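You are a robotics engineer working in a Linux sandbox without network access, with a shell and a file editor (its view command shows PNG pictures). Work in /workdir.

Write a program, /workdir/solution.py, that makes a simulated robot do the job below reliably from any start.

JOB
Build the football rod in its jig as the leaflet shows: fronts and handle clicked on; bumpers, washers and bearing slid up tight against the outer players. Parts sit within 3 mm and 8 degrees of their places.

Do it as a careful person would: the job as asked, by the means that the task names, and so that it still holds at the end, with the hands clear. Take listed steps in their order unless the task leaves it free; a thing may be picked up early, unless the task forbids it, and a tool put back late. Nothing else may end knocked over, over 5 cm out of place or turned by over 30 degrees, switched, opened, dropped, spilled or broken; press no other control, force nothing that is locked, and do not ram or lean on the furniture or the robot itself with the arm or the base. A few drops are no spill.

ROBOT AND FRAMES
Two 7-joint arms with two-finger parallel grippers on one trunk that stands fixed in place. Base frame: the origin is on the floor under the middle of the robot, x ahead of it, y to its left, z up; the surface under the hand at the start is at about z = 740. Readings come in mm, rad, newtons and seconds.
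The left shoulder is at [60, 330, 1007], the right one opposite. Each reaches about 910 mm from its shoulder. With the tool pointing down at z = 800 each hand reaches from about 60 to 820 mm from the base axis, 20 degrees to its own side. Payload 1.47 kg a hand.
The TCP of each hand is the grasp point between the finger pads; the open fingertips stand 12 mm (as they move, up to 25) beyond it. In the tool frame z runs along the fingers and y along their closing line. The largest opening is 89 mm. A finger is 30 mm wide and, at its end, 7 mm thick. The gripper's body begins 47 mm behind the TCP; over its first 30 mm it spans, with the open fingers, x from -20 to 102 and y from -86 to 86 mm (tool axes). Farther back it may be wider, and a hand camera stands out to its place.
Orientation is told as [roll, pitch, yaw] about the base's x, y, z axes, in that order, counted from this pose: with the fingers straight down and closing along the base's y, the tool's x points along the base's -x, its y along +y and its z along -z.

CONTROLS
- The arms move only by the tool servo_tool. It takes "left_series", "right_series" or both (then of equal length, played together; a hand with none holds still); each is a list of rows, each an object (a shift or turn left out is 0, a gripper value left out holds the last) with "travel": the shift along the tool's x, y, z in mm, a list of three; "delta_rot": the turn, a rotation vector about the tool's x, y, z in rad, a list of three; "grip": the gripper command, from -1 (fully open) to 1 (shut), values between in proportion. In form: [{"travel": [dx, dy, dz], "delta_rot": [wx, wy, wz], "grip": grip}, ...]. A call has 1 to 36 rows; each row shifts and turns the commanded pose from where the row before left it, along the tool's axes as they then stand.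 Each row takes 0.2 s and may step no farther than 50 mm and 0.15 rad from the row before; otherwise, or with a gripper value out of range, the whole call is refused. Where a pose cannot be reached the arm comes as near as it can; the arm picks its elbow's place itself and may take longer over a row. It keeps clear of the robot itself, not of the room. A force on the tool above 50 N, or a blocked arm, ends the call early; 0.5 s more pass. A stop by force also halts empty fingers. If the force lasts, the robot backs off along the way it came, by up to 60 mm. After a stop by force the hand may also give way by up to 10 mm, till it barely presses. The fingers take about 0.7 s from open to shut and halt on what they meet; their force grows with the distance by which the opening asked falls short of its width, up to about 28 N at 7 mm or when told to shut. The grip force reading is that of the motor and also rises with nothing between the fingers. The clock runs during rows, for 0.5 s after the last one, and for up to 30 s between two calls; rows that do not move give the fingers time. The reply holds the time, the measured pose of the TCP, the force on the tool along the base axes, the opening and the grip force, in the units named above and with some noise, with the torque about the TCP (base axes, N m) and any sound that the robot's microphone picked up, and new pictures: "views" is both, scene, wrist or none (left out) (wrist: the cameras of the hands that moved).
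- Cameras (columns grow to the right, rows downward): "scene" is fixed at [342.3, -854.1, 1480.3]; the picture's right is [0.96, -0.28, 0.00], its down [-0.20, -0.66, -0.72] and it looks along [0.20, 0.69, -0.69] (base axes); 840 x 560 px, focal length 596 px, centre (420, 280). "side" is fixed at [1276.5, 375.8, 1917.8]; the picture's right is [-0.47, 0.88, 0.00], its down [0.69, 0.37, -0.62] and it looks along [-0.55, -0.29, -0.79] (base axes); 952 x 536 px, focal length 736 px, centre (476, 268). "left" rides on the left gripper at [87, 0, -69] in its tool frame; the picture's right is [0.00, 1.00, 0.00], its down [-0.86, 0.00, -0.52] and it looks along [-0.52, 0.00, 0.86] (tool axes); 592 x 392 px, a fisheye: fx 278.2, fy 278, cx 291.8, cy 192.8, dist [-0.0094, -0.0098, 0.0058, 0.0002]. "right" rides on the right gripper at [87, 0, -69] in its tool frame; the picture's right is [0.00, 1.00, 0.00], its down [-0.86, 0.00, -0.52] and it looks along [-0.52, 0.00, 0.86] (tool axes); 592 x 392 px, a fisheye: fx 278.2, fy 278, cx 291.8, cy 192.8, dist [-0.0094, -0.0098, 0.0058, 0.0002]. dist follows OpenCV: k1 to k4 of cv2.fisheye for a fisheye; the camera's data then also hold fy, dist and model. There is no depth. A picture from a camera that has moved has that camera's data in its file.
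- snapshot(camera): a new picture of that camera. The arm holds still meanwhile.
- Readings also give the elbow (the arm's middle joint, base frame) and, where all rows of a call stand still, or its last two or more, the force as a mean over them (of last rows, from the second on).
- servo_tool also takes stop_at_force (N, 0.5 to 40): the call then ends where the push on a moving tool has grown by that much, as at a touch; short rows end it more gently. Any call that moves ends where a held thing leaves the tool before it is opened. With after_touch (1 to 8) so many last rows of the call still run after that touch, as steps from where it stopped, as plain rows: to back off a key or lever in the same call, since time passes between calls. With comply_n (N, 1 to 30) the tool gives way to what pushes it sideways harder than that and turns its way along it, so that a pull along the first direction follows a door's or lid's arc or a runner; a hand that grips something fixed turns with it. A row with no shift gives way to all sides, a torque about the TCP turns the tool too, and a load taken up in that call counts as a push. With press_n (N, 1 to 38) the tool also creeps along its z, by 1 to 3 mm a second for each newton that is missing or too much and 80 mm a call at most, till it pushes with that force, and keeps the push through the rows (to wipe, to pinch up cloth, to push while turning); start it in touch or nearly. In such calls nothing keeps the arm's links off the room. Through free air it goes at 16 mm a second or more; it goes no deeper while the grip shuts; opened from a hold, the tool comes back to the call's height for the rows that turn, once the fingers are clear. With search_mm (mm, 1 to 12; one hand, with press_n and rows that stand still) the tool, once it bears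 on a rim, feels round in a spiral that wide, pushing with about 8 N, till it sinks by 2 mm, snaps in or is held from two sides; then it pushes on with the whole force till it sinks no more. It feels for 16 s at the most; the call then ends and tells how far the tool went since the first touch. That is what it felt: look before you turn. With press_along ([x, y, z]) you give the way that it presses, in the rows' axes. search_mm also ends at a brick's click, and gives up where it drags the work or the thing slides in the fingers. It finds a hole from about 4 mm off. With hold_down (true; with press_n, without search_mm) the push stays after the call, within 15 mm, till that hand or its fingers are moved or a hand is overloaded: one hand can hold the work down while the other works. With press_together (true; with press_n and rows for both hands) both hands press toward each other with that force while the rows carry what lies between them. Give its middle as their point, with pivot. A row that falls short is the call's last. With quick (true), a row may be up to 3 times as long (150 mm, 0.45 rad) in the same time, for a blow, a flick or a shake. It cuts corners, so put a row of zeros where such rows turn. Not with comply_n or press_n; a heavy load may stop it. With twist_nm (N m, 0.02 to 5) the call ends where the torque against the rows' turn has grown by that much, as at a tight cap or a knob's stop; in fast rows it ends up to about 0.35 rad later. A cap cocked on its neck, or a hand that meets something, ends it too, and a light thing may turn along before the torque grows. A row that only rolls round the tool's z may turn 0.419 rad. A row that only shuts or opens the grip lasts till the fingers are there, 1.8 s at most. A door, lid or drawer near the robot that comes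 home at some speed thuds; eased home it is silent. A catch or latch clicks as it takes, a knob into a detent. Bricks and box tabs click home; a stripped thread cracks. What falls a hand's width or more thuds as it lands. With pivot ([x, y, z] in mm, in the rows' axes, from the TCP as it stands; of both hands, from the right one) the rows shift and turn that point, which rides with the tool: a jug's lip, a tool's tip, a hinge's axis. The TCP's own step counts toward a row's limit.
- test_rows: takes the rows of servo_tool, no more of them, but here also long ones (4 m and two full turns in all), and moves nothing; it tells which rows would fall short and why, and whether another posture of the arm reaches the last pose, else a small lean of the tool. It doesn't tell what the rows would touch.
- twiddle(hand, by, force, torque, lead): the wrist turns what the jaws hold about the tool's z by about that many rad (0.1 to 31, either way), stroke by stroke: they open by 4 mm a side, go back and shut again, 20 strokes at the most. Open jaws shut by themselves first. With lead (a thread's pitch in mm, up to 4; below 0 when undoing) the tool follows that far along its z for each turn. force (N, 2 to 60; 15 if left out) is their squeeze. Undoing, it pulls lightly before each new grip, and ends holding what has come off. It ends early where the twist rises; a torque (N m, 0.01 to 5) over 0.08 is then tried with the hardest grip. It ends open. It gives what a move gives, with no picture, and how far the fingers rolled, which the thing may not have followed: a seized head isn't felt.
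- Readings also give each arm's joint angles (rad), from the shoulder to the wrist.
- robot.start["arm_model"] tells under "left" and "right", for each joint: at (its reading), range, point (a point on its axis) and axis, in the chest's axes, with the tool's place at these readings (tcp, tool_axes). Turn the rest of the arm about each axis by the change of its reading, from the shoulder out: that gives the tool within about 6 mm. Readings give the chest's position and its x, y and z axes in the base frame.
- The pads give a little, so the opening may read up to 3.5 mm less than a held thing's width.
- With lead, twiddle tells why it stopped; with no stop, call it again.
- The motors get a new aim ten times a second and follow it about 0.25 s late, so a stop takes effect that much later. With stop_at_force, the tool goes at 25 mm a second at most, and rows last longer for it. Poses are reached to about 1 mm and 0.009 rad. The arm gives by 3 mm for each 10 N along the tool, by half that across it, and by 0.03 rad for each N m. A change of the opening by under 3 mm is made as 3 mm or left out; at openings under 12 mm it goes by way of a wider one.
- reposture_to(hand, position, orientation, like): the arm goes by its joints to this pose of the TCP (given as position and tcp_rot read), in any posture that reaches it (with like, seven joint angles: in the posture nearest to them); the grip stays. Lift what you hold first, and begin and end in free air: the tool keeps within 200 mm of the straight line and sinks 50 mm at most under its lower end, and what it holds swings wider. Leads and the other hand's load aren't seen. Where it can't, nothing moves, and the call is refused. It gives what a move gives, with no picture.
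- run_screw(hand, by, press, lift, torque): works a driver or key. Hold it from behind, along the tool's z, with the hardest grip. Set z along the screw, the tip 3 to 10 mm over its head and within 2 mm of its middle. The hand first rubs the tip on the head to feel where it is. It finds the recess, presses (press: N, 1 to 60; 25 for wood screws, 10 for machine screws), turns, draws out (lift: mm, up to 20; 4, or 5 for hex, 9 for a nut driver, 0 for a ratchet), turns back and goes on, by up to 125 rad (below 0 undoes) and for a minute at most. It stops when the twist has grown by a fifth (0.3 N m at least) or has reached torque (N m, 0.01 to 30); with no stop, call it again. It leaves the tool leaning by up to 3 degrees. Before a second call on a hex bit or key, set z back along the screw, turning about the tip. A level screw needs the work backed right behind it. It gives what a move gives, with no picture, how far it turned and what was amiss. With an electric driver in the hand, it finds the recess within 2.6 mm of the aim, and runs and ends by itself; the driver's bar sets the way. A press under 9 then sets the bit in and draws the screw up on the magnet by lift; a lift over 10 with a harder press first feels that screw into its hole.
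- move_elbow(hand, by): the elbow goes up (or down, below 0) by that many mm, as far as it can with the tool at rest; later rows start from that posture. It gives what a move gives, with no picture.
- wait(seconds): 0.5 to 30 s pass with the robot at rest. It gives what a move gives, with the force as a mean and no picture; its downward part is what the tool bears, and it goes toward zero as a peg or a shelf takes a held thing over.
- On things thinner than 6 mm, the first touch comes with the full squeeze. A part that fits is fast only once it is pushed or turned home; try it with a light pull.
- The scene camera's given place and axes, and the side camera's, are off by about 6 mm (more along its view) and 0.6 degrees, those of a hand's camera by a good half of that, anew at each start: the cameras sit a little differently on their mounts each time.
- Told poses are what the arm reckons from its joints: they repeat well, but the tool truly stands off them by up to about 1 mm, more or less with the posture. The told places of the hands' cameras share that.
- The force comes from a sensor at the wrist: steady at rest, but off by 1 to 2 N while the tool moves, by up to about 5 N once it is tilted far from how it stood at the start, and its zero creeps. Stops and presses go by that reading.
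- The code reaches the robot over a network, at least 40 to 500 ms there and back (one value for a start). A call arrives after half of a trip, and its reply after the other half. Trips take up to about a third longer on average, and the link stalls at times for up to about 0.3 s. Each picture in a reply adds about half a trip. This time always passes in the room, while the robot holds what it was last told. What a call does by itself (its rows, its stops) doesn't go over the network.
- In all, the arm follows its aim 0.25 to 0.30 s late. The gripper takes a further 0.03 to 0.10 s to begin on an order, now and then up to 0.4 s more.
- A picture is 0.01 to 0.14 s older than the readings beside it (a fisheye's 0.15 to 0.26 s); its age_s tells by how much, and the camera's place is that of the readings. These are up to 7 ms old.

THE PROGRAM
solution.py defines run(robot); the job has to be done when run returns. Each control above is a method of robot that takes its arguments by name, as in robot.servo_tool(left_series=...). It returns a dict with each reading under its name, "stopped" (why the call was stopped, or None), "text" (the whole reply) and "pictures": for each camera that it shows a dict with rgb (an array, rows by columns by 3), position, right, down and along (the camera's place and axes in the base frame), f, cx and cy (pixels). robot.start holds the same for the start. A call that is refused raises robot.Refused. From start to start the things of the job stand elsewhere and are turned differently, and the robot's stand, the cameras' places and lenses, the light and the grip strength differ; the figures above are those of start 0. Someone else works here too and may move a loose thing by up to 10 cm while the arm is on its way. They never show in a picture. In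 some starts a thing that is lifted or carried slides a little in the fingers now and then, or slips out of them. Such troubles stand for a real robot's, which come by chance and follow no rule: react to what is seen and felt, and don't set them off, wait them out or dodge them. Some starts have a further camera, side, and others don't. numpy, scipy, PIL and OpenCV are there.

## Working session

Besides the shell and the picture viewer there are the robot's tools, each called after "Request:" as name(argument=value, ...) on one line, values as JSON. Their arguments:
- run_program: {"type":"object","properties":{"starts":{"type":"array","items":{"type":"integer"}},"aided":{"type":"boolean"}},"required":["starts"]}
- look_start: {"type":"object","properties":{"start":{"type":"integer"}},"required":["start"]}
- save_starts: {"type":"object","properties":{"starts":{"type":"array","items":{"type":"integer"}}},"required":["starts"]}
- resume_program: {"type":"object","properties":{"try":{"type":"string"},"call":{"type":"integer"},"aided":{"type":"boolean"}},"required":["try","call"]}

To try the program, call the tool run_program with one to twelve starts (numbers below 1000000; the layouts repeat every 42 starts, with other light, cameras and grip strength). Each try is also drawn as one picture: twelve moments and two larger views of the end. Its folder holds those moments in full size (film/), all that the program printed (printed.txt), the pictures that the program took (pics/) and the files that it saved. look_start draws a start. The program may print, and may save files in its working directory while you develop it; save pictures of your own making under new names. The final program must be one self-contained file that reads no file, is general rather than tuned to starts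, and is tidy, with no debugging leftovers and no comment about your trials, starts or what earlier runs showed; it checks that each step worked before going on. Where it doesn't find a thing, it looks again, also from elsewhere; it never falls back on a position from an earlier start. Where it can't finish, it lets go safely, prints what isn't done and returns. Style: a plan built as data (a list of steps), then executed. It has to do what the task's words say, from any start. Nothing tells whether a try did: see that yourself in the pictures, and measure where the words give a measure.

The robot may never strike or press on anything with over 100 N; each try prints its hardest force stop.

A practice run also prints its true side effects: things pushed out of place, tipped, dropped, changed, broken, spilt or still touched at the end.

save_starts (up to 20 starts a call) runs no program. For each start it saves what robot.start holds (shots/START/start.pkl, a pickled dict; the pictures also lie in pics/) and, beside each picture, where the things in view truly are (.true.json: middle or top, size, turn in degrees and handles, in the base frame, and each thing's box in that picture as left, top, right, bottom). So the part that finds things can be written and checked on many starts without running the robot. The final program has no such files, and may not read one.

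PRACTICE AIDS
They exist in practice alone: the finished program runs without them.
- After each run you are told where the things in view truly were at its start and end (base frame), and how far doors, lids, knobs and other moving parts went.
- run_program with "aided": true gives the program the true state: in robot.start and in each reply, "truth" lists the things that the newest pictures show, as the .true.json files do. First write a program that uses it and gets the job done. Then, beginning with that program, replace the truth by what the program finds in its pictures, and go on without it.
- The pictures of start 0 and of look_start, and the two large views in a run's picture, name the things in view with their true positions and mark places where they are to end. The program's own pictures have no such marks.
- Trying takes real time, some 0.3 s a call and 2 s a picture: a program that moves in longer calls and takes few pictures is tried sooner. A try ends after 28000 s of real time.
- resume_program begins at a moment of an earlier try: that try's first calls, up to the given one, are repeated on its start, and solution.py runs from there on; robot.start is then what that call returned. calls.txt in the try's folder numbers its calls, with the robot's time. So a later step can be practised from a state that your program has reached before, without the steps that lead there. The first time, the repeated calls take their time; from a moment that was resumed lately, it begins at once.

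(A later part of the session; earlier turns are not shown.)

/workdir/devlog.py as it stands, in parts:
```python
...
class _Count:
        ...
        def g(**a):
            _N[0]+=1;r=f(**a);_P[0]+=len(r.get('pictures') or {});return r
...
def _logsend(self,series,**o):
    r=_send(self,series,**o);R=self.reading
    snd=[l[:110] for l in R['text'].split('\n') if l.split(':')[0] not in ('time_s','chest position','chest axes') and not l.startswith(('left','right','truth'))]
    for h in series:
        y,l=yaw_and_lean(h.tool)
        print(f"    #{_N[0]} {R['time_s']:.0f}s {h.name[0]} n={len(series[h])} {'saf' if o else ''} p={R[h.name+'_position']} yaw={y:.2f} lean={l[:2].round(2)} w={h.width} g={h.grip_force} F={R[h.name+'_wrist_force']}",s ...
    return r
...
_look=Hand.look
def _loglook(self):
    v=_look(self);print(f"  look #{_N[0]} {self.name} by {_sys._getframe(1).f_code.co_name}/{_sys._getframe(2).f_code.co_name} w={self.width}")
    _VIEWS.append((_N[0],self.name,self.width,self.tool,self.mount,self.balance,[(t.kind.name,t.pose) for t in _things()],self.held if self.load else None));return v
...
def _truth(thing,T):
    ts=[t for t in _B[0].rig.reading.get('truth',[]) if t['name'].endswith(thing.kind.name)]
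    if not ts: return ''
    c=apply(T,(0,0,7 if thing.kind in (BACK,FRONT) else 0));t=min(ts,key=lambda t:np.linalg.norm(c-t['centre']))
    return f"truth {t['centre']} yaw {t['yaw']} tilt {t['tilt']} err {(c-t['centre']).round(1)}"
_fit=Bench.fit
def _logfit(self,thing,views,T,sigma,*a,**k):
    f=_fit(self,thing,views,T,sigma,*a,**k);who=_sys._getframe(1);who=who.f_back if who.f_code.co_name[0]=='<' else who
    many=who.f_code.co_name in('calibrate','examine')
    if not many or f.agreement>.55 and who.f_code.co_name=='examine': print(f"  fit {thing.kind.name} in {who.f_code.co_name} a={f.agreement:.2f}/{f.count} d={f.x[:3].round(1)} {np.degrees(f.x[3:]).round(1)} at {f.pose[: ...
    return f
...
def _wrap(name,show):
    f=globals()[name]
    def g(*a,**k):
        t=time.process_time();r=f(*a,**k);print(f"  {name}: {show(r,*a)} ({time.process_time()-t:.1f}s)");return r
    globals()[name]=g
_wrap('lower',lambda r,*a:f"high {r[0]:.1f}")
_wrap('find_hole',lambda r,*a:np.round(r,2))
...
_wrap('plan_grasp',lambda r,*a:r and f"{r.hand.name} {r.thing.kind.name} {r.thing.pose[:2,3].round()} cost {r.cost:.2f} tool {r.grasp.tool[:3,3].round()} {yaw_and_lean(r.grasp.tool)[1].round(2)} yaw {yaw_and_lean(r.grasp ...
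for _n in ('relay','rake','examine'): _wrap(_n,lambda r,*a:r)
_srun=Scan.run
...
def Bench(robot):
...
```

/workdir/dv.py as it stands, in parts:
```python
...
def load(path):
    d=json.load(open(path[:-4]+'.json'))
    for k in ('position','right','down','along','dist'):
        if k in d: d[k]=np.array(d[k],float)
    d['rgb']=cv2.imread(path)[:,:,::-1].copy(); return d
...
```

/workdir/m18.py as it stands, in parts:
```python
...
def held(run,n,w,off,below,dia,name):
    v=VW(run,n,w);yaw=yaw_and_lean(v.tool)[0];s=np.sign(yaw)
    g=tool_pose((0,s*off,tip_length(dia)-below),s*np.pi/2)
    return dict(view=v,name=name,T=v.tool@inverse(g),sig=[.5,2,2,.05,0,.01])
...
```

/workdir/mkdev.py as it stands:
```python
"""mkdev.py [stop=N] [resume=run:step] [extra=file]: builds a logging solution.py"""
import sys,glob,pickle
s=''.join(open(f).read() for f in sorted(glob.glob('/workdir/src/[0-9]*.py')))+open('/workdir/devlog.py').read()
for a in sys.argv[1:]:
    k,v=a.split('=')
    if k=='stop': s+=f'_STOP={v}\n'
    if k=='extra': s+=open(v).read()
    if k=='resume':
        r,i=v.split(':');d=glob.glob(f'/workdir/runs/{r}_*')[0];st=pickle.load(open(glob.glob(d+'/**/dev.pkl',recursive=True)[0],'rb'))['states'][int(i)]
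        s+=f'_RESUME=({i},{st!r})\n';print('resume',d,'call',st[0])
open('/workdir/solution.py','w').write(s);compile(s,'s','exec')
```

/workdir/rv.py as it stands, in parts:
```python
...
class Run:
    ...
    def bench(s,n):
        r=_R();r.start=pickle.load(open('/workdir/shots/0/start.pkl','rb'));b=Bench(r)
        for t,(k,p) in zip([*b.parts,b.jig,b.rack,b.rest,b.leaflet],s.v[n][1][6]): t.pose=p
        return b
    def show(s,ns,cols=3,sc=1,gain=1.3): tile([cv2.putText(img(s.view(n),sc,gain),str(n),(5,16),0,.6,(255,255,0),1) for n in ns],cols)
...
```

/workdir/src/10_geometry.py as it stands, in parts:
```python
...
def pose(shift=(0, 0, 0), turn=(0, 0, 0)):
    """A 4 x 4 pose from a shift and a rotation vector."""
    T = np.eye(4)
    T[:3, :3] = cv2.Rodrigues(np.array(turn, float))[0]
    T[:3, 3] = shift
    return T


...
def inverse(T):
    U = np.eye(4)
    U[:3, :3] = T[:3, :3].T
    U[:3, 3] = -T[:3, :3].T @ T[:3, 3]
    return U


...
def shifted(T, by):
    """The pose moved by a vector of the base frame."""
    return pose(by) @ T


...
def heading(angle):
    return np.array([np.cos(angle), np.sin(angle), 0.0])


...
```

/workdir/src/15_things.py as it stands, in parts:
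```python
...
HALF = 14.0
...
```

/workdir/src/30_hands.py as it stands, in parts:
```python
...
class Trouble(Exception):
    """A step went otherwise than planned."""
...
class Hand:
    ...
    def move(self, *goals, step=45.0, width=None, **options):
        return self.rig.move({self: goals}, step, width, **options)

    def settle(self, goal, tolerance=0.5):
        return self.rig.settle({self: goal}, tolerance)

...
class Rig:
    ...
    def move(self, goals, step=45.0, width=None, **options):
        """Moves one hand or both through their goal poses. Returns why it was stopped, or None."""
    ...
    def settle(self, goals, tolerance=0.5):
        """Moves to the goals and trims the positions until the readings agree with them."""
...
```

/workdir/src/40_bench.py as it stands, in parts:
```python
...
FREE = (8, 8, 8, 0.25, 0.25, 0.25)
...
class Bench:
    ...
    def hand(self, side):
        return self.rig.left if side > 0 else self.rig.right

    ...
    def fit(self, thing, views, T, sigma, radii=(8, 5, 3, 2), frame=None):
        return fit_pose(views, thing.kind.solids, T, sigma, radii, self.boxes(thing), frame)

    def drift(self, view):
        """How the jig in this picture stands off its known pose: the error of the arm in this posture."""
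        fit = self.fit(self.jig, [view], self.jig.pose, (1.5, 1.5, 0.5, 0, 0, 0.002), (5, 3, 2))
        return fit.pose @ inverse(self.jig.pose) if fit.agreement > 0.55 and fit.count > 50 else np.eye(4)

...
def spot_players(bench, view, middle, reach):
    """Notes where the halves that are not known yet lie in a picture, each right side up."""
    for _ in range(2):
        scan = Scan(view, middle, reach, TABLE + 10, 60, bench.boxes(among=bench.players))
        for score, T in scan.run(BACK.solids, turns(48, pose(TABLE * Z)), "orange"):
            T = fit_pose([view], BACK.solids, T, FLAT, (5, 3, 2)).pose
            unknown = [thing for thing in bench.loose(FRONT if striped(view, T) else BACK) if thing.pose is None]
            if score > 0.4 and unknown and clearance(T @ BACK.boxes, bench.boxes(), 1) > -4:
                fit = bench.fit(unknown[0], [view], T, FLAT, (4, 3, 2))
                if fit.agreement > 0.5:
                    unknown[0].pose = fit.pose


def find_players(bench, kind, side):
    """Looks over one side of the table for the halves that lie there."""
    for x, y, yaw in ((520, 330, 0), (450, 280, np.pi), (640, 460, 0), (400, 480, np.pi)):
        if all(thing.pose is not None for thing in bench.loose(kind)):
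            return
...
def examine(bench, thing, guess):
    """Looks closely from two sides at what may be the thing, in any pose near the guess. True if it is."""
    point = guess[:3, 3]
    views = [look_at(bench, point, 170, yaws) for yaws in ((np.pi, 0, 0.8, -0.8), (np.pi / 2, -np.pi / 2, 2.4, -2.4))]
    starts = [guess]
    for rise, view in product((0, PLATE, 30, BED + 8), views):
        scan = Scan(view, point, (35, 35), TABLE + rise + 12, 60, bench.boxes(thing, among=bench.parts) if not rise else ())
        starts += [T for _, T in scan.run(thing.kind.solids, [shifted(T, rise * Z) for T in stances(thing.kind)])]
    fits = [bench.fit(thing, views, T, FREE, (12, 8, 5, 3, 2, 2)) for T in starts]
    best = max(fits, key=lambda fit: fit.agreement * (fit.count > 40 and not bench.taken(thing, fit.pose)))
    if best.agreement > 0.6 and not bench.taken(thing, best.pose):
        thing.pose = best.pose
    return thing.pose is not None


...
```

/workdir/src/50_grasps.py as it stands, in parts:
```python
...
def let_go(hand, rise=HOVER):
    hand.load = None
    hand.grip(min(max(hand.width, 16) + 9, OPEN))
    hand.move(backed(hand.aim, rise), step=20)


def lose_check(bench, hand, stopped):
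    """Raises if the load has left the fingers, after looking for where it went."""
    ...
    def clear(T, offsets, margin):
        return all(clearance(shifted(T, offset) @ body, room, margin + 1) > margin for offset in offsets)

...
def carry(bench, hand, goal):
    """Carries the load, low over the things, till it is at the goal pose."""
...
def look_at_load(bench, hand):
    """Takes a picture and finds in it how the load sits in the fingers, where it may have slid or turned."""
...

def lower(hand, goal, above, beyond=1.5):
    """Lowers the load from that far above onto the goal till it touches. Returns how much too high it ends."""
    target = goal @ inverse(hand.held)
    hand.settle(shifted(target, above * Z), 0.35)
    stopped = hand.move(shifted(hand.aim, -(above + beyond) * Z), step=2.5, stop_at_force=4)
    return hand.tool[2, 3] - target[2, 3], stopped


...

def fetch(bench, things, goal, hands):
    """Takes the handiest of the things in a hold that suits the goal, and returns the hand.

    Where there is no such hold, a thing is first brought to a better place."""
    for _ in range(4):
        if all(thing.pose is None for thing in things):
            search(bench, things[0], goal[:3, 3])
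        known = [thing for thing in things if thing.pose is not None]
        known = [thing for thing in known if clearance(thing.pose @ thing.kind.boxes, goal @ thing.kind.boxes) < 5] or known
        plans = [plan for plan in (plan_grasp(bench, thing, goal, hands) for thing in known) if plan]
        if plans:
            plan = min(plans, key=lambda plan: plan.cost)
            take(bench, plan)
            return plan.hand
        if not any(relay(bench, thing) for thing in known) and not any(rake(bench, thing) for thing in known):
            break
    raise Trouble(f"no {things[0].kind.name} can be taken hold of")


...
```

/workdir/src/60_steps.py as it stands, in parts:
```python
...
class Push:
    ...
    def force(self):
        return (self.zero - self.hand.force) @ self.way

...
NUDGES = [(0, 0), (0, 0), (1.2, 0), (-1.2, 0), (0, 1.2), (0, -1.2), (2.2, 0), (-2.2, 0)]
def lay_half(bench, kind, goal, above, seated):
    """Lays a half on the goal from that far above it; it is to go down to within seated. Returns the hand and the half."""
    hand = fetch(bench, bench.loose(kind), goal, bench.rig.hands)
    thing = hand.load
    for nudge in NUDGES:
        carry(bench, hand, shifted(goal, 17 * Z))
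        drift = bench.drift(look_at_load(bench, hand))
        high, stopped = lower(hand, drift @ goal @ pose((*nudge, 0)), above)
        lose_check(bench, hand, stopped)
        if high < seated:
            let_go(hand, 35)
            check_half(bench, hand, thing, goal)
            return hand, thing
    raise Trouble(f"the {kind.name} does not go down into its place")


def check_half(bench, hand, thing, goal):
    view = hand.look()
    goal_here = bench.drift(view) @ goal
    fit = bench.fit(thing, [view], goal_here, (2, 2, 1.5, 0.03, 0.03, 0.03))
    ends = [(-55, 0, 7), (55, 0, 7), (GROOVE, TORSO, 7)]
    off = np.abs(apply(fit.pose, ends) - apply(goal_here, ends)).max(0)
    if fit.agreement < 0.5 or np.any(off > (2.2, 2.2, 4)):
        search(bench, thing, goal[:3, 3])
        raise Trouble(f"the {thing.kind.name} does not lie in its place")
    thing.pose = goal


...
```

View /workdir/tmp/a.png

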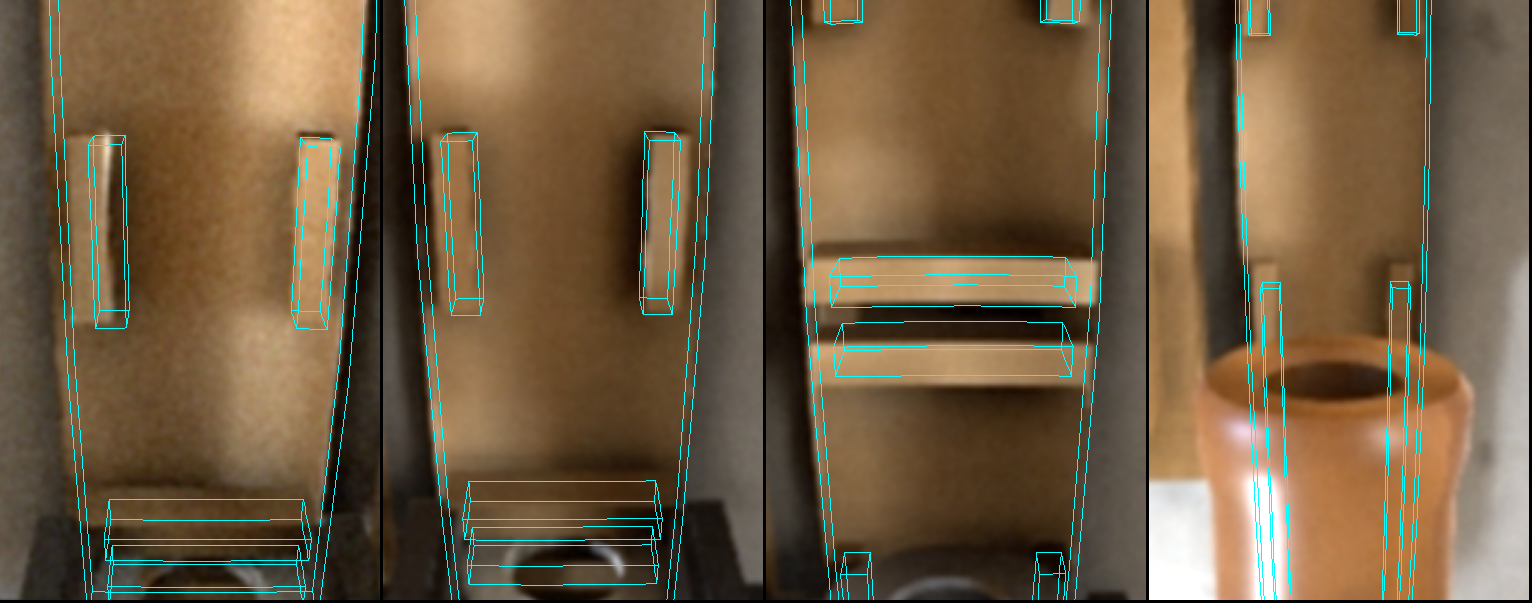

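```bash
cd /workdir; python - <<'E'
p='src/50_grasps.py';s=open(p).read()
a=s.index('def lower(');b=s.index('def fetch(')
s=s[:a]+'''def lower(hand, goal, above, beyond, force):
    """Lowers the load from that far above the goal till it is that far beyond or meets that force."""
    hand.settle(shifted(goal @ inverse(hand.held), above * Z), 0.7)
    return hand.move(shifted(hand.aim, -(above + beyond) * Z), step=2.5, stop_at_force=force)


def wriggle(hand, radius):
    """Takes the load once round a small circle while pressing it down lightly."""
    start = hand.tool
    circle = [shifted(start, radius * heading(angle)) for angle in np.arange(10) * np.pi / 4]
    hand.aim = start
    return hand.move(start, start, *circle, start, press_n=4, press_along=(-start[2, :3]).tolist())


def set_down(bench, hand, goal):
    carry(bench, hand, shifted(goal, 14 * Z))
    lose_check(bench, hand, lower(hand, goal, 8, 6, 3))
    let_go(hand)


'''+s[b:]
open(p,'w').write(s)
p='src/60_steps.py';s=open(p).read()
a=s.index('    for nudge in NUDGES:\n        carry(bench, hand, shifted(goal, 17');b=s.index('def check_half(')
s=s[:a]+'''    for _ in range(2):
        carry(bench, hand, shifted(goal, 17 * Z))
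        seen = bench.drift(look_at_load(bench, hand)) @ goal
        lose_check(bench, hand, lower(hand, seen, above, 3, 10))
        for radius in (1.2, 2.2, 3.2):
            if thing.pose[2, 3] - seen[2, 3] > seated:
                lose_check(bench, hand, wriggle(hand, radius))
        if thing.pose[2, 3] - seen[2, 3] <= seated:
            let_go(hand, 35)
            check_half(bench, hand, thing, goal)
            return hand, thing
    raise Trouble(f"the {kind.name} does not go down into its place")


'''+s[b:]
open(p,'w').write(s)
p='src/40_bench.py';s=open(p).read()
s=s.replace('''    fits = [bench.fit(thing, views, T, FREE, (12, 8, 5, 3, 2, 2)) for T in starts]''','''    if thing in bench.players:
        starts += [T @ pose(HALF * Z, np.pi * X) for T in starts]
    fits = [bench.fit(thing, views, T, FREE, (12, 8, 5, 3, 2, 2)) for T in starts]''')
open(p,'w').write(s)
p='devlog.py';s=open(p).read()
s=s.replace('''_wrap('lower',lambda r,*a:f"high {r[0]:.1f}")''','''_wrap('lower',lambda r,h,g,*a:f"high {h.load.pose[2,3]-g[2,3]:.1f}")''')
s=s.replace("many=who.f_code.co_name in('calibrate','examine')","many=who.f_code.co_name in('calibrate','examine','look_at_load')")
s=s.replace("if not many or f.agreement>.55 and who.f_code.co_name=='examine': print","if not many: print")
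s=s.replace("for _n in ('relay','rake','examine'): _wrap(_n,lambda r,*a:r)","""for _n in ('relay','rake'): _wrap(_n,lambda r,*a:r)
def _show(t): return f"{t.kind.name} at {t.pose[:3,3].round(1)} x{t.pose[:3,0].round(2)} y{t.pose[:3,1].round(2)} {_truth(t,t.pose)}"
_wrap('examine',lambda r,b,t,*a:r and _show(t))
_wrap('look_at_load',lambda r,b,h:f"best {max(_A):.2f} first {_A[0]:.2f} n={len(_A)} in tool {h.held[:3,3].round(1)} {_show(h.load)}")""")
s=s.replace("_fit=Bench.fit\n","_fit=Bench.fit;_A=[]\n").replace("    many=who","    _A.append(f.agreement)\n    many=who").replace("    v=_look(self);","    v=_look(self);_A.clear();")
s=s.replace("snd=[l[:110] for l","snd=[l.split(';')[0].replace('the force on the tool changed by as much as was asked','FORCE')[:110] for l")
s=s.replace("t=time.process_time();r=f(*a,**k);print(f\"  {name}: {show(r,*a)} ({time.process_time()-t:.1f}s)\");return r","t=time.process_time();r=f(*a,**k);t=time.process_time()-t\n        if r is not None or name!='plan_grasp': print(f\"  {name}: {show(r,*a)}\"+f\" ({t:.0f}s)\"*(t>1))\n        return r")
open(p,'w').write(s)
E
python mkdev.py
```

```text
(no output)
```

Request:
run_program(starts=[3,4,5], aided=true)

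```text
start 3: the program ran to its end; ended at 160 s after 69 calls; force stops 0; side effects: none; picture: runs/015_start3/film.png
truly, at the start (base frame, mm): player back middle [431.0, -164.0, 747.0], turned 20.0 degrees; player back middle [695.0, -304.0, 747.0], turned -70.0 degrees; player back middle [326.0, -215.0, 747.0], turned -15.0 degrees; football rod middle [732.0, 43.0, 772.0], turned 179.0 degrees; rod washer middle [638.0, 186.0, 764.0], turned -175.0 degrees; rod bumper middle [642.0, 136.0, 763.0], turned -175.0 degrees; rod bumper middle [648.0, 71.0, 763.0], turned -175.0 degrees; rod washer middle [653.0, 22.0, 764.0], turned -175.0 degrees; rod bearing middle [658.0, -33.0, 767.0], turned -175.0 degrees; player front middle [368.0, 282.0, 747.0], turned -31.0 degrees; player front middle [628.0, 572.0, 747.0], turned -129.0 degrees; player front middle [623.0, 410.0, 747.0], turned 22.0 degrees; rod handle middle [667.0, -148.0, 764.0], turned -175.0 degrees; fittings rack middle [654.0, -3.0, 749.0], turned -85.0 degrees; rod rest middle [732.0, 43.0, 756.0], turned -91.0 degrees
truly, at the end (base frame, mm): player back middle [334.0, -99.0, 747.0], turned -169.0 degrees; player back middle [532.0, 85.0, 789.0], turned -90.0 degrees; player back middle [532.0, 270.0, 789.0], turned -90.0 degrees; football rod middle [732.0, 43.0, 772.0], turned 179.0 degrees; rod washer middle [638.0, 186.0, 764.0], turned -175.0 degrees; rod bumper middle [642.0, 136.0, 763.0], turned -175.0 degrees; rod bumper middle [648.0, 71.0, 763.0], turned -175.0 degrees; rod washer middle [653.0, 22.0, 764.0], turned -175.0 degrees; rod bearing middle [658.0, -33.0, 767.0], turned -175.0 degrees; player front middle [368.0, 282.0, 747.0], turned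 -31.0 degrees; player front middle [628.0, 572.0, 747.0], turned -129.0 degrees; player front middle [623.0, 410.0, 747.0], turned 22.0 degrees; rod handle middle [667.0, -148.0, 764.0], turned -175.0 degrees
 n=1  p=[687.1, -306.0, 765.9] yaw=-2.79 lean=[ 0. -0.] w=34.0 g=27.9 F=[0.0, -0.2, -0.1] 
    #62 147s r n=30  p=[522.5, 84.9, 824.7] yaw=-3.14 lean=[-0. -0.] w=34.0 g=28.2 F=[0.2, -0.5, -0.7] 
  look #63 right by look_at_load/g w=34.0
  look_at_load: best 0.74 first 0.73 n=2 in tool [ 7.5 -0.1 26. ] back at [530.1  85.  798.8] x[1. 0. 0.] y[-0.  1. -0.] truth [531.0, 85.0, 807.0] yaw -90.0 tilt 0 err [-0.9  0.  -1.2]
  fit jig in drift a=0.98/261 d=[ 0.2 -0.1 -0.5] [ 0. -0.  0.] at [531.4  84.9 739.7] 
    #64 149s r n=1  p=[524.0, 84.5, 819.8] yaw=-3.14 lean=[-0. -0.] w=34.0 g=28.2 F=[0.1, -0.2, -0.2] 
    #65 151s r n=7 saf p=[523.9, 85.2, 807.8] yaw=-3.14 lean=[ 0. -0.] w=34.0 g=28.0 F=[-4.2, -1.6, 5.8] 
  lower: high 0.2
    #66 152s r n=1  p=[523.8, 85.0, 807.7] yaw=-3.14 lean=[ 0. -0.] w=43.2 g=0.1 F=[0.0, -0.1, -0.1] 
    #67 153s r n=2  p=[523.6, 85.1, 839.8] yaw=-3.14 lean=[ 0. -0.] w=43.2 g=0.1 F=[0.0, -0.2, -0.2] 
  look #68 right by check_half/lay_half w=43.2
  fit jig in drift a=0.97/294 d=[ 0.3  0.1 -0.8] [ 0. -0.  0.] at [531.4  85.1 739.4] 
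  fit back in check_half a=0.77/194 d=[ 0.9 -0.4 -0.3] [ 0.1 -0.   0.1] at [532.4  84.7 781.1] truth [532.0, 85.0, 789.0] yaw -90.0 tilt 0 err [ 0.4 -0.3 -0.9]
STEP 8 lay the right back in its nest after call 68 t=153 cpu=30
  relay: False
  rake: False
lay the right back in its nest: no back can be taken hold of
  relay: False
  rake: False
lay the right back in its nest: no back can be taken hold of
  relay: False
  rake: False
lay the right back in its nest: no back can be taken hold of
  relay: False
  rake: False
lay the right back in its nest: no back can be taken hold of
  relay: False
  rake: False
lay the right back in its nest: no back can be taken hold of
  relay: False
  rake: False
lay the right back in its nest: no back can be taken hold of
  relay: False
  rake: False
lay the right back in its nest: no back can be taken hold of
  relay: False
  rake: False
lay the right back in its nest: no back can be taken hold of
    #69 160s r n=18  p=[328.5, -480.2, 1000.1] yaw=-1.57 lean=[0.01 0.  ] w=43.2 g=0.0 F=[0.2, 0.2, 0.0] 
Not done: lay the right back in its nest; lay the rod over the pins; click the right front on; click the middle front on; click the left front on; slide the left bumper on; slide the right bumper on; slide the left washer on; slide the right washer on; slide the bearing on; click the handle on; see that the right side is still tight; see that the left side is still tight

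start 4: the program ran to its end; ended at 173 s after 80 calls; force stops 0; side effects: none; picture: runs/015_start4/film.png
truly, at the start (base frame, mm): player back middle [380.0, -258.0, 747.0], turned -99.0 degrees; player back middle [367.0, -478.0, 747.0], turned 101.0 degrees; player back middle [576.0, -336.0, 747.0], turned 75.0 degrees; football rod middle [788.0, -100.0, 772.0], turned 178.0 degrees; rod washer middle [693.0, 73.0, 764.0], turned -175.0 degrees; rod bumper middle [697.0, 23.0, 763.0], turned -175.0 degrees; rod bumper middle [703.0, -41.0, 763.0], turned -175.0 degrees; rod washer middle [707.0, -91.0, 764.0], turned -175.0 degrees; rod bearing middle [712.0, -146.0, 767.0], turned -175.0 degrees; player front middle [509.0, 195.0, 747.0], turned -64.0 degrees; player front middle [697.0, 215.0, 747.0], turned 152.0 degrees; player front middle [633.0, 340.0, 747.0], turned -108.0 degrees; rod handle middle [721.0, -261.0, 764.0], turned -175.0 degrees; fittings rack middle [708.0, -116.0, 749.0], turned -85.0 degrees
truly, at the end (base frame, mm): player back middle [582.0, -64.0, 789.0], turned -90.0 degrees; player back middle [582.0, 120.0, 789.0], turned -90.0 degrees; player back middle [582.0, -250.0, 789.0], turned -90.0 degrees; football rod middle [788.0, -100.0, 772.0], turned 178.0 degrees; rod washer middle [693.0, 73.0, 764.0], turned -175.0 degrees; rod bumper middle [697.0, 23.0, 763.0], turned -175.0 degrees; rod bumper middle [703.0, -41.0, 763.0], turned -175.0 degrees; rod washer middle [707.0, -91.0, 764.0], turned -175.0 degrees; rod bearing middle [712.0, -146.0, 767.0], turned -175.0 degrees; player front middle [509.0, 195.0, 747.0], turned -64.0 degrees; player front middle [697.0, 215.0, 747.0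], turned 152.0 degrees; player front middle [633.0, 340.0, 747.0], turned -108.0 degrees; rod handle middle [721.0, -261.0, 764.0], turned -175.0 degrees
  p=[590.7, -250.0, 808.3] yaw=-3.14 lean=[-0.  0.] w=43.2 g=0.1 F=[-0.1, -0.3, 0.2] 
    #69 153s r n=2  p=[589.2, -250.4, 839.9] yaw=-3.14 lean=[-0.  0.] w=43.2 g=0.1 F=[-0.2, -0.4, -0.4] 
  look #70 right by check_half/lay_half w=43.2
  fit jig in drift a=0.99/181 d=[ 0.  -0.4  0. ] [-0. -0. -0.] at [582.1 -64.9 739.3] 
  fit back in check_half a=0.75/194 d=[ 0.7 -0.   0.4] [-0.1 -0.4  0.2] at [ 583.4 -249.9  781.7] truth [582.0, -250.0, 789.0] yaw -90.0 tilt 0 err [ 1.3  0.1 -0.3]
STEP 9 lay the rod over the pins after call 70 t=153 cpu=24
    #71 158s l n=18  p=[771.5, 74.0, 998.8] yaw=1.54 lean=[-0.01 -0.29] w=36.0 g=0.0 F=[-0.2, -0.2, 0.4] 
lay the rod over the pins: the left hand did not arrive (out of reach)
    #72 159s l n=5  p=[771.8, 74.6, 998.4] yaw=1.54 lean=[-0.01 -0.29] w=36.0 g=0.1 F=[-0.2, -0.2, 0.0] 
lay the rod over the pins: the left hand did not arrive (out of reach)
    #73 160s l n=5  p=[772.1, 74.1, 997.3] yaw=1.54 lean=[-0.01 -0.3 ] w=36.0 g=0.0 F=[-0.1, 0.0, 0.2] 
lay the rod over the pins: the left hand did not arrive (out of reach)
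    #74 161s l n=5  p=[772.2, 74.2, 997.5] yaw=1.54 lean=[-0.01 -0.3 ] w=36.0 g=0.0 F=[-0.1, 0.0, 0.2] 
lay the rod over the pins: the left hand did not arrive (out of reach)
    #75 161s l n=5  p=[772.8, 74.2, 996.8] yaw=1.54 lean=[-0.01 -0.3 ] w=36.0 g=0.0 F=[-0.1, 0.0, 0.1] 
lay the rod over the pins: the left hand did not arrive (out of reach)
    #76 162s l n=5  p=[773.0, 72.9, 996.6] yaw=1.54 lean=[-0.01 -0.3 ] w=36.0 g=0.0 F=[0.1, 0.0, 0.1] 
lay the rod over the pins: the left hand did not arrive (out of reach)
    #77 163s l n=5  p=[772.9, 73.2, 996.2] yaw=1.54 lean=[-0.01 -0.3 ] w=36.0 g=0.0 F=[0.1, -0.1, 0.0] 
lay the rod over the pins: the left hand did not arrive (out of reach)
    #78 164s l n=5  p=[772.9, 73.2, 996.2] yaw=1.54 lean=[-0.01 -0.3 ] w=36.0 g=0.1 F=[0.1, 0.0, 0.0] 
lay the rod over the pins: the left hand did not arrive (out of reach)
    #79 169s l n=15  p=[331.5, 480.1, 999.0] yaw=1.57 lean=[ 0. -0.] w=36.0 g=0.0 F=[0.3, -0.1, 0.1] 
    #80 173s r n=17  p=[329.3, -480.0, 1000.6] yaw=-1.57 lean=[ 0. -0.] w=43.5 g=0.0 F=[0.3, -0.1, 0.1] 
Not done: lay the rod over the pins; click the right front on; click the middle front on; click the left front on; slide the left bumper on; slide the right bumper on; slide the left washer on; slide the right washer on; slide the bearing on; click the handle on; see that the right side is still tight; see that the left side is still tight

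start 5: the program ran to its end; ended at 175 s after 48 calls; force stops 0; side effects: none; picture: runs/015_start5/film.png
truly, at the start (base frame, mm): player back middle [356.0, -245.0, 747.0], turned -96.0 degrees; player back middle [553.0, -354.0, 747.0], turned -64.0 degrees; player back middle [695.0, -392.0, 747.0], turned 1.0 degrees; football rod middle [747.0, -59.0, 772.0], turned 180.0 degrees; rod washer middle [685.0, 166.0, 764.0], turned 175.0 degrees; rod bumper middle [681.0, 116.0, 763.0], turned 175.0 degrees; rod bumper middle [676.0, 51.0, 763.0], turned 175.0 degrees; rod washer middle [672.0, 1.0, 764.0], turned 175.0 degrees; rod bearing middle [667.0, -54.0, 767.0], turned 175.0 degrees; player front middle [607.0, 457.0, 747.0], turned -66.0 degrees; player front middle [639.0, 290.0, 747.0], turned 116.0 degrees; player front middle [457.0, 415.0, 747.0], turned -12.0 degrees; rod handle middle [657.0, -168.0, 764.0], turned 175.0 degrees; fittings rack middle [668.0, -24.0, 749.0], turned -95.0 degrees
truly, at the end (base frame, mm): player back middle [356.0, -245.0, 747.0], turned -96.0 degrees; player back middle [553.0, -354.0, 747.0], turned -64.0 degrees; player back middle [695.0, -392.0, 747.0], turned 1.0 degrees; football rod middle [747.0, -59.0, 772.0], turned 180.0 degrees; rod washer middle [685.0, 166.0, 764.0], turned 175.0 degrees; rod bumper middle [681.0, 116.0, 763.0], turned 175.0 degrees; rod bumper middle [676.0, 51.0, 763.0], turned 175.0 degrees; rod washer middle [672.0, 1.0, 764.0], turned 175.0 degrees; rod bearing middle [667.0, -54.0, 767.0], turned 175.0 degrees; player front middle [607.0, 457.0, 747.0], turned -66.0 degrees; player front middle [639.0, 290.0, 747.0], turned 116.0 degrees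; player front middle [457.0, 415.0, 747.0], turned -12.0 degrees; rod handle middle [657.0, -168.0, 764.0], turned 175.0 degrees; football rod leaflet middle [883.0, -49.0, 873.0], turned -89.0 degrees; rod rest middle [746.0, -59.0, 756.0], turned -90.0 degrees

    #38 138s r n=15  p=[745.0, -412.8, 909.6] yaw=-1.57 lean=[0. 0.] w=88.8 g=0.3 F=[-0.2, 0.2, -0.1] 
  look #39 right by look_at/find_sleeve w=88.8
  scan in find_sleeve [(0.7, 750.0, -398.0), (0.65, 750.0, -401.0), (0.43, 716.0, -327.0), (0.14, 717.0, -473.0)] 0.1s
find the rack and the rod: the rod's black end is not to be seen
    #40 142s r n=15  p=[637.6, -54.3, 976.4] yaw=-0.00 lean=[-0.01 -0.  ] w=88.8 g=0.1 F=[-0.2, 0.2, 0.1] 
  look #41 right by look_at/find_rack_and_rod w=88.8
  scan in find_rack_and_rod [(0.73, 671.0, -24.0), (0.49, 674.0, 16.0), (0.45, 665.0, -89.0), (0.45, 656.0, -24.0), (0.41, 656.0, -87.0)] 5.3s
  scan in find_rack_and_rod [(0.79, 748.0, -59.0), (0.78, 748.0, -53.0), (0.75, 748.0, -128.0), (0.67, 748.0, 19.0), (0.53, 736.0, -131.0)] 2.5s
    #42 155s r n=15  p=[744.8, -411.2, 912.1] yaw=-1.57 lean=[ 0. -0.] w=88.8 g=0.0 F=[-0.3, 0.3, 1.1] 
  look #43 right by look_at/find_sleeve w=88.8
  scan in find_sleeve [(0.7, 751.0, -398.0), (0.66, 751.0, -401.0), (0.46, 715.0, -327.0), (0.14, 717.0, -473.0)] 0.0s
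find the rack and the rod: the rod's black end is not to be seen
    #44 160s r n=15  p=[638.0, -53.6, 976.9] yaw=0.00 lean=[0. 0.] w=88.8 g=0.0 F=[-0.3, 0.4, 0.1] 
  look #45 right by look_at/find_rack_and_rod w=88.8
  scan in find_rack_and_rod [(0.72, 671.0, -24.0), (0.47, 676.0, 15.0), (0.45, 665.0, -89.0), (0.42, 656.0, -87.0), (0.42, 656.0, -24.0)] 5.1s
  scan in find_rack_and_rod [(0.81, 748.0, -58.0), (0.8, 748.0, -53.0), (0.76, 748.0, -127.0), (0.67, 748.0, 19.0), (0.53, 736.0, -130.0)] 2.2s
    #46 173s r n=15  p=[745.2, -411.0, 908.5] yaw=-1.57 lean=[ 0. -0.] w=88.8 g=0.1 F=[-0.1, 0.1, -0.3] 
  look #47 right by look_at/find_sleeve w=88.8
  scan in find_sleeve [(0.72, 750.0, -398.0), (0.7, 750.0, -399.0), (0.48, 714.0, -326.0), (0.15, 747.0, -471.0)] 0.0s
find the rack and the rod: the rod's black end is not to be seen
    #48 175s r n=13  p=[743.4, -410.7, 970.1] yaw=-1.57 lean=[ 0. -0.] w=88.8 g=0.0 F=[-0.3, 0.4, -0.2] 
Traceback (most recent call last):
  File "solution.py", line 1744, in run
    try: _run(_Count(robot))
         ~~~~^^^^^^^^^^^^^^^
  File "solution.py", line 1651, in run
    park(bench, hand)
    ~~~~^^^^^^^^^^^^^
  File "solution.py", line 823, in park
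    go(bench, hand, goal)
    ~~^^^^^^^^^^^^^^^^^^^
  File "solution.py", line 829, in go
    raise Trouble(f"the {hand.name} hand did not arrive ({stopped or 'out of reach'})")
<run_path>.Trouble: the right hand did not arrive (out of reach)
```

```bash
cd /workdir; sed -n '/STEP 4/,/#62/p' runs/015_start3/printed.txt | grep -v "n=1 " | cut -c1-200; echo; sed -n '/STEP 6/,/STEP 9/p' runs/015_start4/printed.txt | grep -v "^    #" | cut -c1-200
```

```text
STEP 4 find the backs after call 22 t=58 cpu=14
    #23 61s r n=7  p=[519.2, -301.8, 990.3] yaw=-1.57 lean=[-0. -0.] w=88.8 g=0.2 F=[0.1, -0.2, 0.0] 
  look #24 right by look_at/find_players w=88.8
  scan in spot_players [(0.89, 325.0, -216.0), (0.84, 430.0, -163.0), (0.84, 328.0, -214.0), (0.77, 694.0, -302.0), (0.59, 331.0, -188.0)] 1.6s
  fit back in spot_players a=0.87/86 d=[ 0.  0. -0.] [ 0.  -0.   0.1] at [ 324.8 -215.3  740. ] truth [326.0, -215.0, 747.0] yaw -15.0 tilt 0 err [-1.2 -0.3 -0. ]
  fit back in spot_players a=0.78/55 d=[-0. -0. -0.] [ 0.  -0.  -0.1] at [ 429.2 -164.6  740. ] truth [431.0, -164.0, 747.0] yaw 20.0 tilt 0 err [-1.8 -0.6 -0. ]
  fit back in spot_players a=0.93/68 d=[ 0.1 -0.1 -0. ] [ 0.  -0.  -0.3] at [ 694.1 -303.1  740. ] truth [695.0, -304.0, 747.0] yaw -70.0 tilt 0 err [-0.9  0.9 -0. ]
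  scan in spot_players [] 0.0s
STEP 5 find the fronts after call 24 t=61 cpu=16
    #25 66s r n=7  p=[329.8, -479.8, 1000.0] yaw=-1.57 lean=[-0. -0.] w=88.8 g=0.0 F=[0.4, -0.2, -0.1] 
    #26 68s l n=7  p=[519.7, 302.2, 990.4] yaw=1.57 lean=[-0. -0.] w=88.8 g=0.1 F=[0.1, -0.3, -0.3] 
  look #27 left by look_at/find_players w=88.8
  scan in spot_players [(0.8, 622.0, 410.0), (0.79, 622.0, 412.0), (0.78, 628.0, 572.0), (0.74, 372.0, 282.0), (0.5, 614.0, 409.0)] 2.1s
  fit front in spot_players a=0.96/98 d=[ 0.1 -0.2 -0. ] [ 0.  -0.  -0.1] at [622.6 410.4 740. ] truth [623.0, 410.0, 747.0] yaw 22.0 tilt 0 err [-0.4  0.4 -0. ]
  fit front in spot_players a=0.94/77 d=[0.  0.1 0. ] [ 0.   0.  -0.4] at [628.2 571.6 740. ] truth [628.0, 572.0, 747.0] yaw -129.0 tilt 0 err [ 0.2 -0.4 -0. ]
  fit front in spot_players a=0.90/112 d=[-0.2  0.1  0. ] [ 0.  -0.  -0.3] at [369.9 282.2 740. ] truth [368.0, 282.0, 747.0] yaw -31.0 tilt 0 err [1.9 0.2 0. ]
  scan in spot_players [(0.39, 758.0, 241.0), (0.34, 758.0, 298.0)] 0.9s
STEP 6 lay the left back in its nest after call 27 t=68 cpu=19
  plan_grasp: left back [ 325. -215.] cost 0.41 tool [ 8.  0. 27.] [ 0. -0.  0.] yaw 3.1 open 48.0
  plan_grasp: left back [ 429. -165.] cost 0.86 tool [-4.  0. 27.] [ 0. -0.  0.] yaw 0.0 open 48.0
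  plan_grasp: right back [ 694. -303.] cost 1.50 tool [-6.  0. 31.] [ 0.  -0.5  0. ] yaw 3.1 open 48.0
    #28 78s l n=27  p=[328.3, -207.0, 810.8] yaw=-1.82 lean=[0. 0.] w=48.0 g=0.1 F=[-0.2, -0.3, -0.1] 
  look #29 left by take/fetch w=48.0
  fit back in refit a=0.81/184 d=[ 1.8  1.6 -0. ] [-0.   0.  -0.3] at [ 326.6 -213.7  740. ] truth [326.0, -215.0, 747.0] yaw -15.0 tilt 0 err [ 0.6  1.3 -0. ]
    #34 83s l n=4 saf p=[329.5, -205.7, 766.6] yaw=-1.82 lean=[ 0. -0.] w=48.0 g=0.0 F=[0.1, -1.1, 0.0] 
    #36 92s l n=33  p=[541.1, 268.8, 825.8] yaw=3.13 lean=[-0. -0.] w=34.0 g=27.8 F=[-0.4, -0.4, -0.3] 
  look #37 left by look_at_load/g w=34.0
  look_at_load: best 0.92 first 0.92 n=2 in tool [-8.  -0.2 27.3] back at [533.2 269.  798.4] x[ 1.   -0.01  0.01] y[ 0.01  1.   -0.  ] truth [532.0, 269.0, 806.0] yaw -91.0 tilt 0 err [ 1.2 -0.  -0.6
  fit jig in drift a=0.98/234 d=[ 1.5  0.3 -0.5] [0. 0. 0.] at [532.6  85.3 739.7] 
    #39 95s l n=7 saf p=[541.0, 270.2, 809.3] yaw=-3.14 lean=[ 0. -0.] w=34.0 g=28.3 F=[0.1, 0.4, 4.4] 
  lower: high 0.3
    #41 98s l n=2  p=[540.0, 269.9, 841.4] yaw=-3.14 lean=[-0.    0.01] w=43.6 g=0.0 F=[-0.1, -0.3, -0.2] 
  look #42 left by check_half/lay_half w=43.6
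  fit jig in drift a=1.00/239 d=[ 1.4  0.7 -0.7] [0. 0. 0.] at [532.5  85.7 739.5] 
  fit back in check_half a=0.93/173 d=[ 0.3 -0.3 -0.1] [ 0.5 -0.1 -0.1] at [532.2 270.4 781.4] truth [532.0, 270.0, 789.0] yaw -90.0 tilt 0 err [ 0.2  0.4 -0.6]
STEP 7 lay the middle back in its nest after call 42 t=98 cpu=20
  plan_grasp: right back [ 429. -165.] cost 0.36 tool [-8.  0. 27.] [ 0. -0.  0.] yaw 3.1 open 48.0
  plan_grasp: right back [ 694. -303.] cost 0.46 tool [-8.  0. 27.] [ 0. -0.  0.] yaw 3.1 open 48.0
    #43 102s l n=17  p=[329.6, 479.3, 1001.6] yaw=1.57 lean=[-0.  0.] w=43.2 g=0.0 F=[0.2, -0.3, -0.3] 
    #44 106s r n=13  p=[432.2, -171.7, 811.1] yaw=-1.20 lean=[-0.  0.] w=47.6 g=0.1 F=[0.3, -0.4, -0.6] 
  look #45 right by take/fetch w=47.6
  fit back in refit a=0.87/197 d=[ 1.3  0.5 -0. ] [-0.  -0.  -0.9] at [ 430.5 -164.1  740. ] truth [431.0, -164.0, 747.0] yaw 20.0 tilt 0 err [-0.5 -0.1 -0. ]
    #47 109s r n=3 saf p=[433.1, -171.5, 766.8] yaw=-1.22 lean=[ 0. -0.] w=47.6 g=0.0 F=[-0.2, -0.2, -0.1] 
    #49 112s r n=20  p=[467.2, -75.0, 825.2] yaw=-1.94 lean=[-0.    0.01] w=0.0 g=20.5 F=[0.4, -0.4, -0.2] ['stopped in row 11 (right hand): the held thing left the tool']
    #50 116s r n=13  p=[470.8, -67.7, 915.8] yaw=3.14 lean=[-0. -0.] w=60.0 g=0.0 F=[0.2, -0.2, -0.3] 
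  look #51 right by look_at/search w=60.0
  scan in search [(0.63, 335.0, -98.0), (0.5, 332.0, -105.0), (0.28, 362.0, -89.0), (0.24, 411.0, -105.0)] 1.4s
    #52 119s r n=6  p=[304.5, -98.1, 844.3] yaw=-3.14 lean=[ 0. -0.] w=60.0 g=0.0 F=[0.0, -0.2, -0.2] 
  look #53 right by look_at/examine w=60.0
    #54 123s r n=15  p=[335.2, -68.7, 844.7] yaw=1.57 lean=[0. 0.] w=60.0 g=0.1 F=[0.1, -0.2, 0.0] 
  look #55 right by look_at/examine w=60.0
  examine: back at [333.6 -99.3 754.8] x[-0.19  0.98  0.04] y[0.98 0.19 0.03] truth [334.0, -99.0, 747.0] yaw -169.0 tilt 179 err [-0.3  0.   0.8] (8s)
lay the middle back in its nest: the back slipped out of the fingers
  plan_grasp: right back [ 694. -303.] cost 0.46 tool [-8.  0. 27.] [ 0. -0.  0.] yaw 3.1 open 48.0
    #56 136s r n=18  p=[686.6, -306.9, 811.5] yaw=-2.79 lean=[-0.  0.] w=48.0 g=0.1 F=[0.0, -0.2, 0.2] 
  look #57 right by take/fetch w=48.0
  fit back in refit a=0.82/159 d=[ 0.9 -0.6 -0.1] [ 0.  -0.   0.1] at [ 695.  -303.7  739.9] truth [695.0, -304.0, 747.0] yaw -70.0 tilt 0 err [-0.   0.3 -0.1]
    #60 139s r n=4 saf p=[687.2, -305.9, 765.7] yaw=-2.79 lean=[ 0. -0.] w=48.0 g=0.0 F=[0.2, -0.3, -0.1] 
    #62 147s r n=30  p=[522.5, 84.9, 824.7] yaw=-3.14 lean=[-0. -0.] w=34.0 g=28.2 F=[0.2, -0.5, -0.7] 

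STEP 6 lay the left back in its nest after call 27 t=73 cpu=22
  plan_grasp: right back [ 575. -333.] cost 0.36 tool [ 8.  0. 27.] [ 0. -0.  0.] yaw 3.1 open 48.0
  plan_grasp: right back [ 380. -257.] cost 0.28 tool [ 8.  0. 27.] [ 0. -0.  0.] yaw 3.1 open 48.0
  plan_grasp: right back [ 367. -476.] cost 0.27 tool [ 8.  0. 27.] [ 0. -0.  0.] yaw 3.1 open 48.0
  look #31 right by take/fetch w=47.9
  fit back in refit a=0.88/189 d=[-1.1 -1.8 -0.1] [-0.   0.   0.1] at [ 366.3 -477.9  739.9] truth [367.0, -478.0, 747.0] yaw 101.0 tilt 0 err [-0.7  0.1 -0.1]
  look #37 right by look_at_load/g w=34.0
  look_at_load: best 0.76 first 0.76 n=2 in tool [-6.1 -0.  26.9] back at [584.9 120.8 797.4] x[ 1.   -0.    0.01] y[ 0.  1. -0.] truth [582.0, 121.0, 805.0] yaw -90.0 tilt 0 err [ 2.8 -0.1 -0.6]
  fit jig in drift a=0.97/238 d=[ 1.3 -0.4 -0.3] [-0.  0. -0.] at [583.4 -64.9 739. ] 
  lower: high 0.5
  look #43 right by check_half/lay_half w=43.5
  fit jig in drift a=0.98/247 d=[ 1.4 -0.5 -0.2] [-0. -0. -0.] at [583.4 -65.  739.1] 
  fit back in check_half a=0.73/181 d=[-0.2  0.3 -0.1] [ 0.1  1.  -0.1] at [582.7 120.3 781. ] truth [582.0, 120.0, 789.0] yaw -90.0 tilt 0 err [ 0.8  0.3 -1. ]
STEP 7 lay the middle back in its nest after call 43 t=108 cpu=22
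  plan_grasp: right back [ 575. -333.] cost 0.36 tool [ 8.  0. 27.] [ 0. -0.  0.] yaw 3.1 open 48.0
  plan_grasp: right back [ 380. -257.] cost 0.28 tool [ 8.  0. 27.] [ 0. -0.  0.] yaw 3.1 open 48.0
  look #45 right by take/fetch w=48.3
  fit back in refit a=0.80/187 d=[ 1.4 -0.9 -0.1] [-0.  -0.   0.1] at [ 381.5 -257.9  739.9] truth [380.0, -258.0, 747.0] yaw -99.0 tilt 0 err [ 1.5  0.1 -0.1]
  look #50 right by look_at_load/g w=34.0
  look_at_load: best 0.79 first 0.79 n=2 in tool [-7.8 -0.3 26.4] back at [581.9 -64.3 798.7] x[1.   0.01 0.  ] y[-0.01  1.    0.  ] truth [580.0, -64.0, 806.0] yaw -90.0 tilt 0 err [ 1.9 -0.3 -0.3]
  fit jig in drift a=0.96/287 d=[ 0.5 -0.2 -0.1] [0.  0.  0.2] at [582.6 -64.7 739.2] 
  lower: high 0.2
  look #55 right by check_half/lay_half w=43.2
  fit jig in drift a=0.98/298 d=[ 0.8 -0.5 -0.2] [-0. -0. -0.] at [582.8 -65.  739.1] 
  fit back in check_half a=0.78/180 d=[-0.   0.3  0.1] [ 0.1  1.1 -0.1] at [582.8 -64.7 781.2] truth [582.0, -64.0, 789.0] yaw -90.0 tilt 0 err [ 0.9 -0.7 -0.8]
STEP 8 lay the right back in its nest after call 55 t=127 cpu=23
  plan_grasp: right back [ 575. -333.] cost 0.36 tool [ 8.  0. 27.] [ 0. -0.  0.] yaw 3.1 open 48.0
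  look #57 right by take/fetch w=48.3
  fit back in refit a=0.87/182 d=[ 0.1 -1.4 -0.1] [ 0.   0.  -0.1] at [ 575.3 -334.8  739.9] truth [576.0, -336.0, 747.0] yaw 75.0 tilt 0 err [-0.7  1.2 -0.1]
  look #65 right by look_at_load/g w=34.0
  look_at_load: best 0.74 first 0.73 n=2 in tool [-7.4 -0.2 26.6] back at [ 583.1 -249.2  797.7] x[ 1.    0.01 -0.  ] y[-0.01  1.   -0.  ] truth [582.0, -249.0, 806.0] yaw -89.0 tilt 0 err [ 1.1 -0.2 
  fit jig in drift a=0.95/191 d=[-0.3 -0.4  0.1] [-0. -0.  0.] at [581.7 -64.9 739.4] 
  lower: high 0.5
  look #70 right by check_half/lay_half w=43.2
  fit jig in drift a=0.99/181 d=[ 0.  -0.4  0. ] [-0. -0. -0.] at [582.1 -64.9 739.3] 
  fit back in check_half a=0.75/194 d=[ 0.7 -0.   0.4] [-0.1 -0.4  0.2] at [ 583.4 -249.9  781.7] truth [582.0, -250.0, 789.0] yaw -90.0 tilt 0 err [ 1.3  0.1 -0.3]
STEP 9 lay the rod over the pins after call 70 t=153 cpu=24
```

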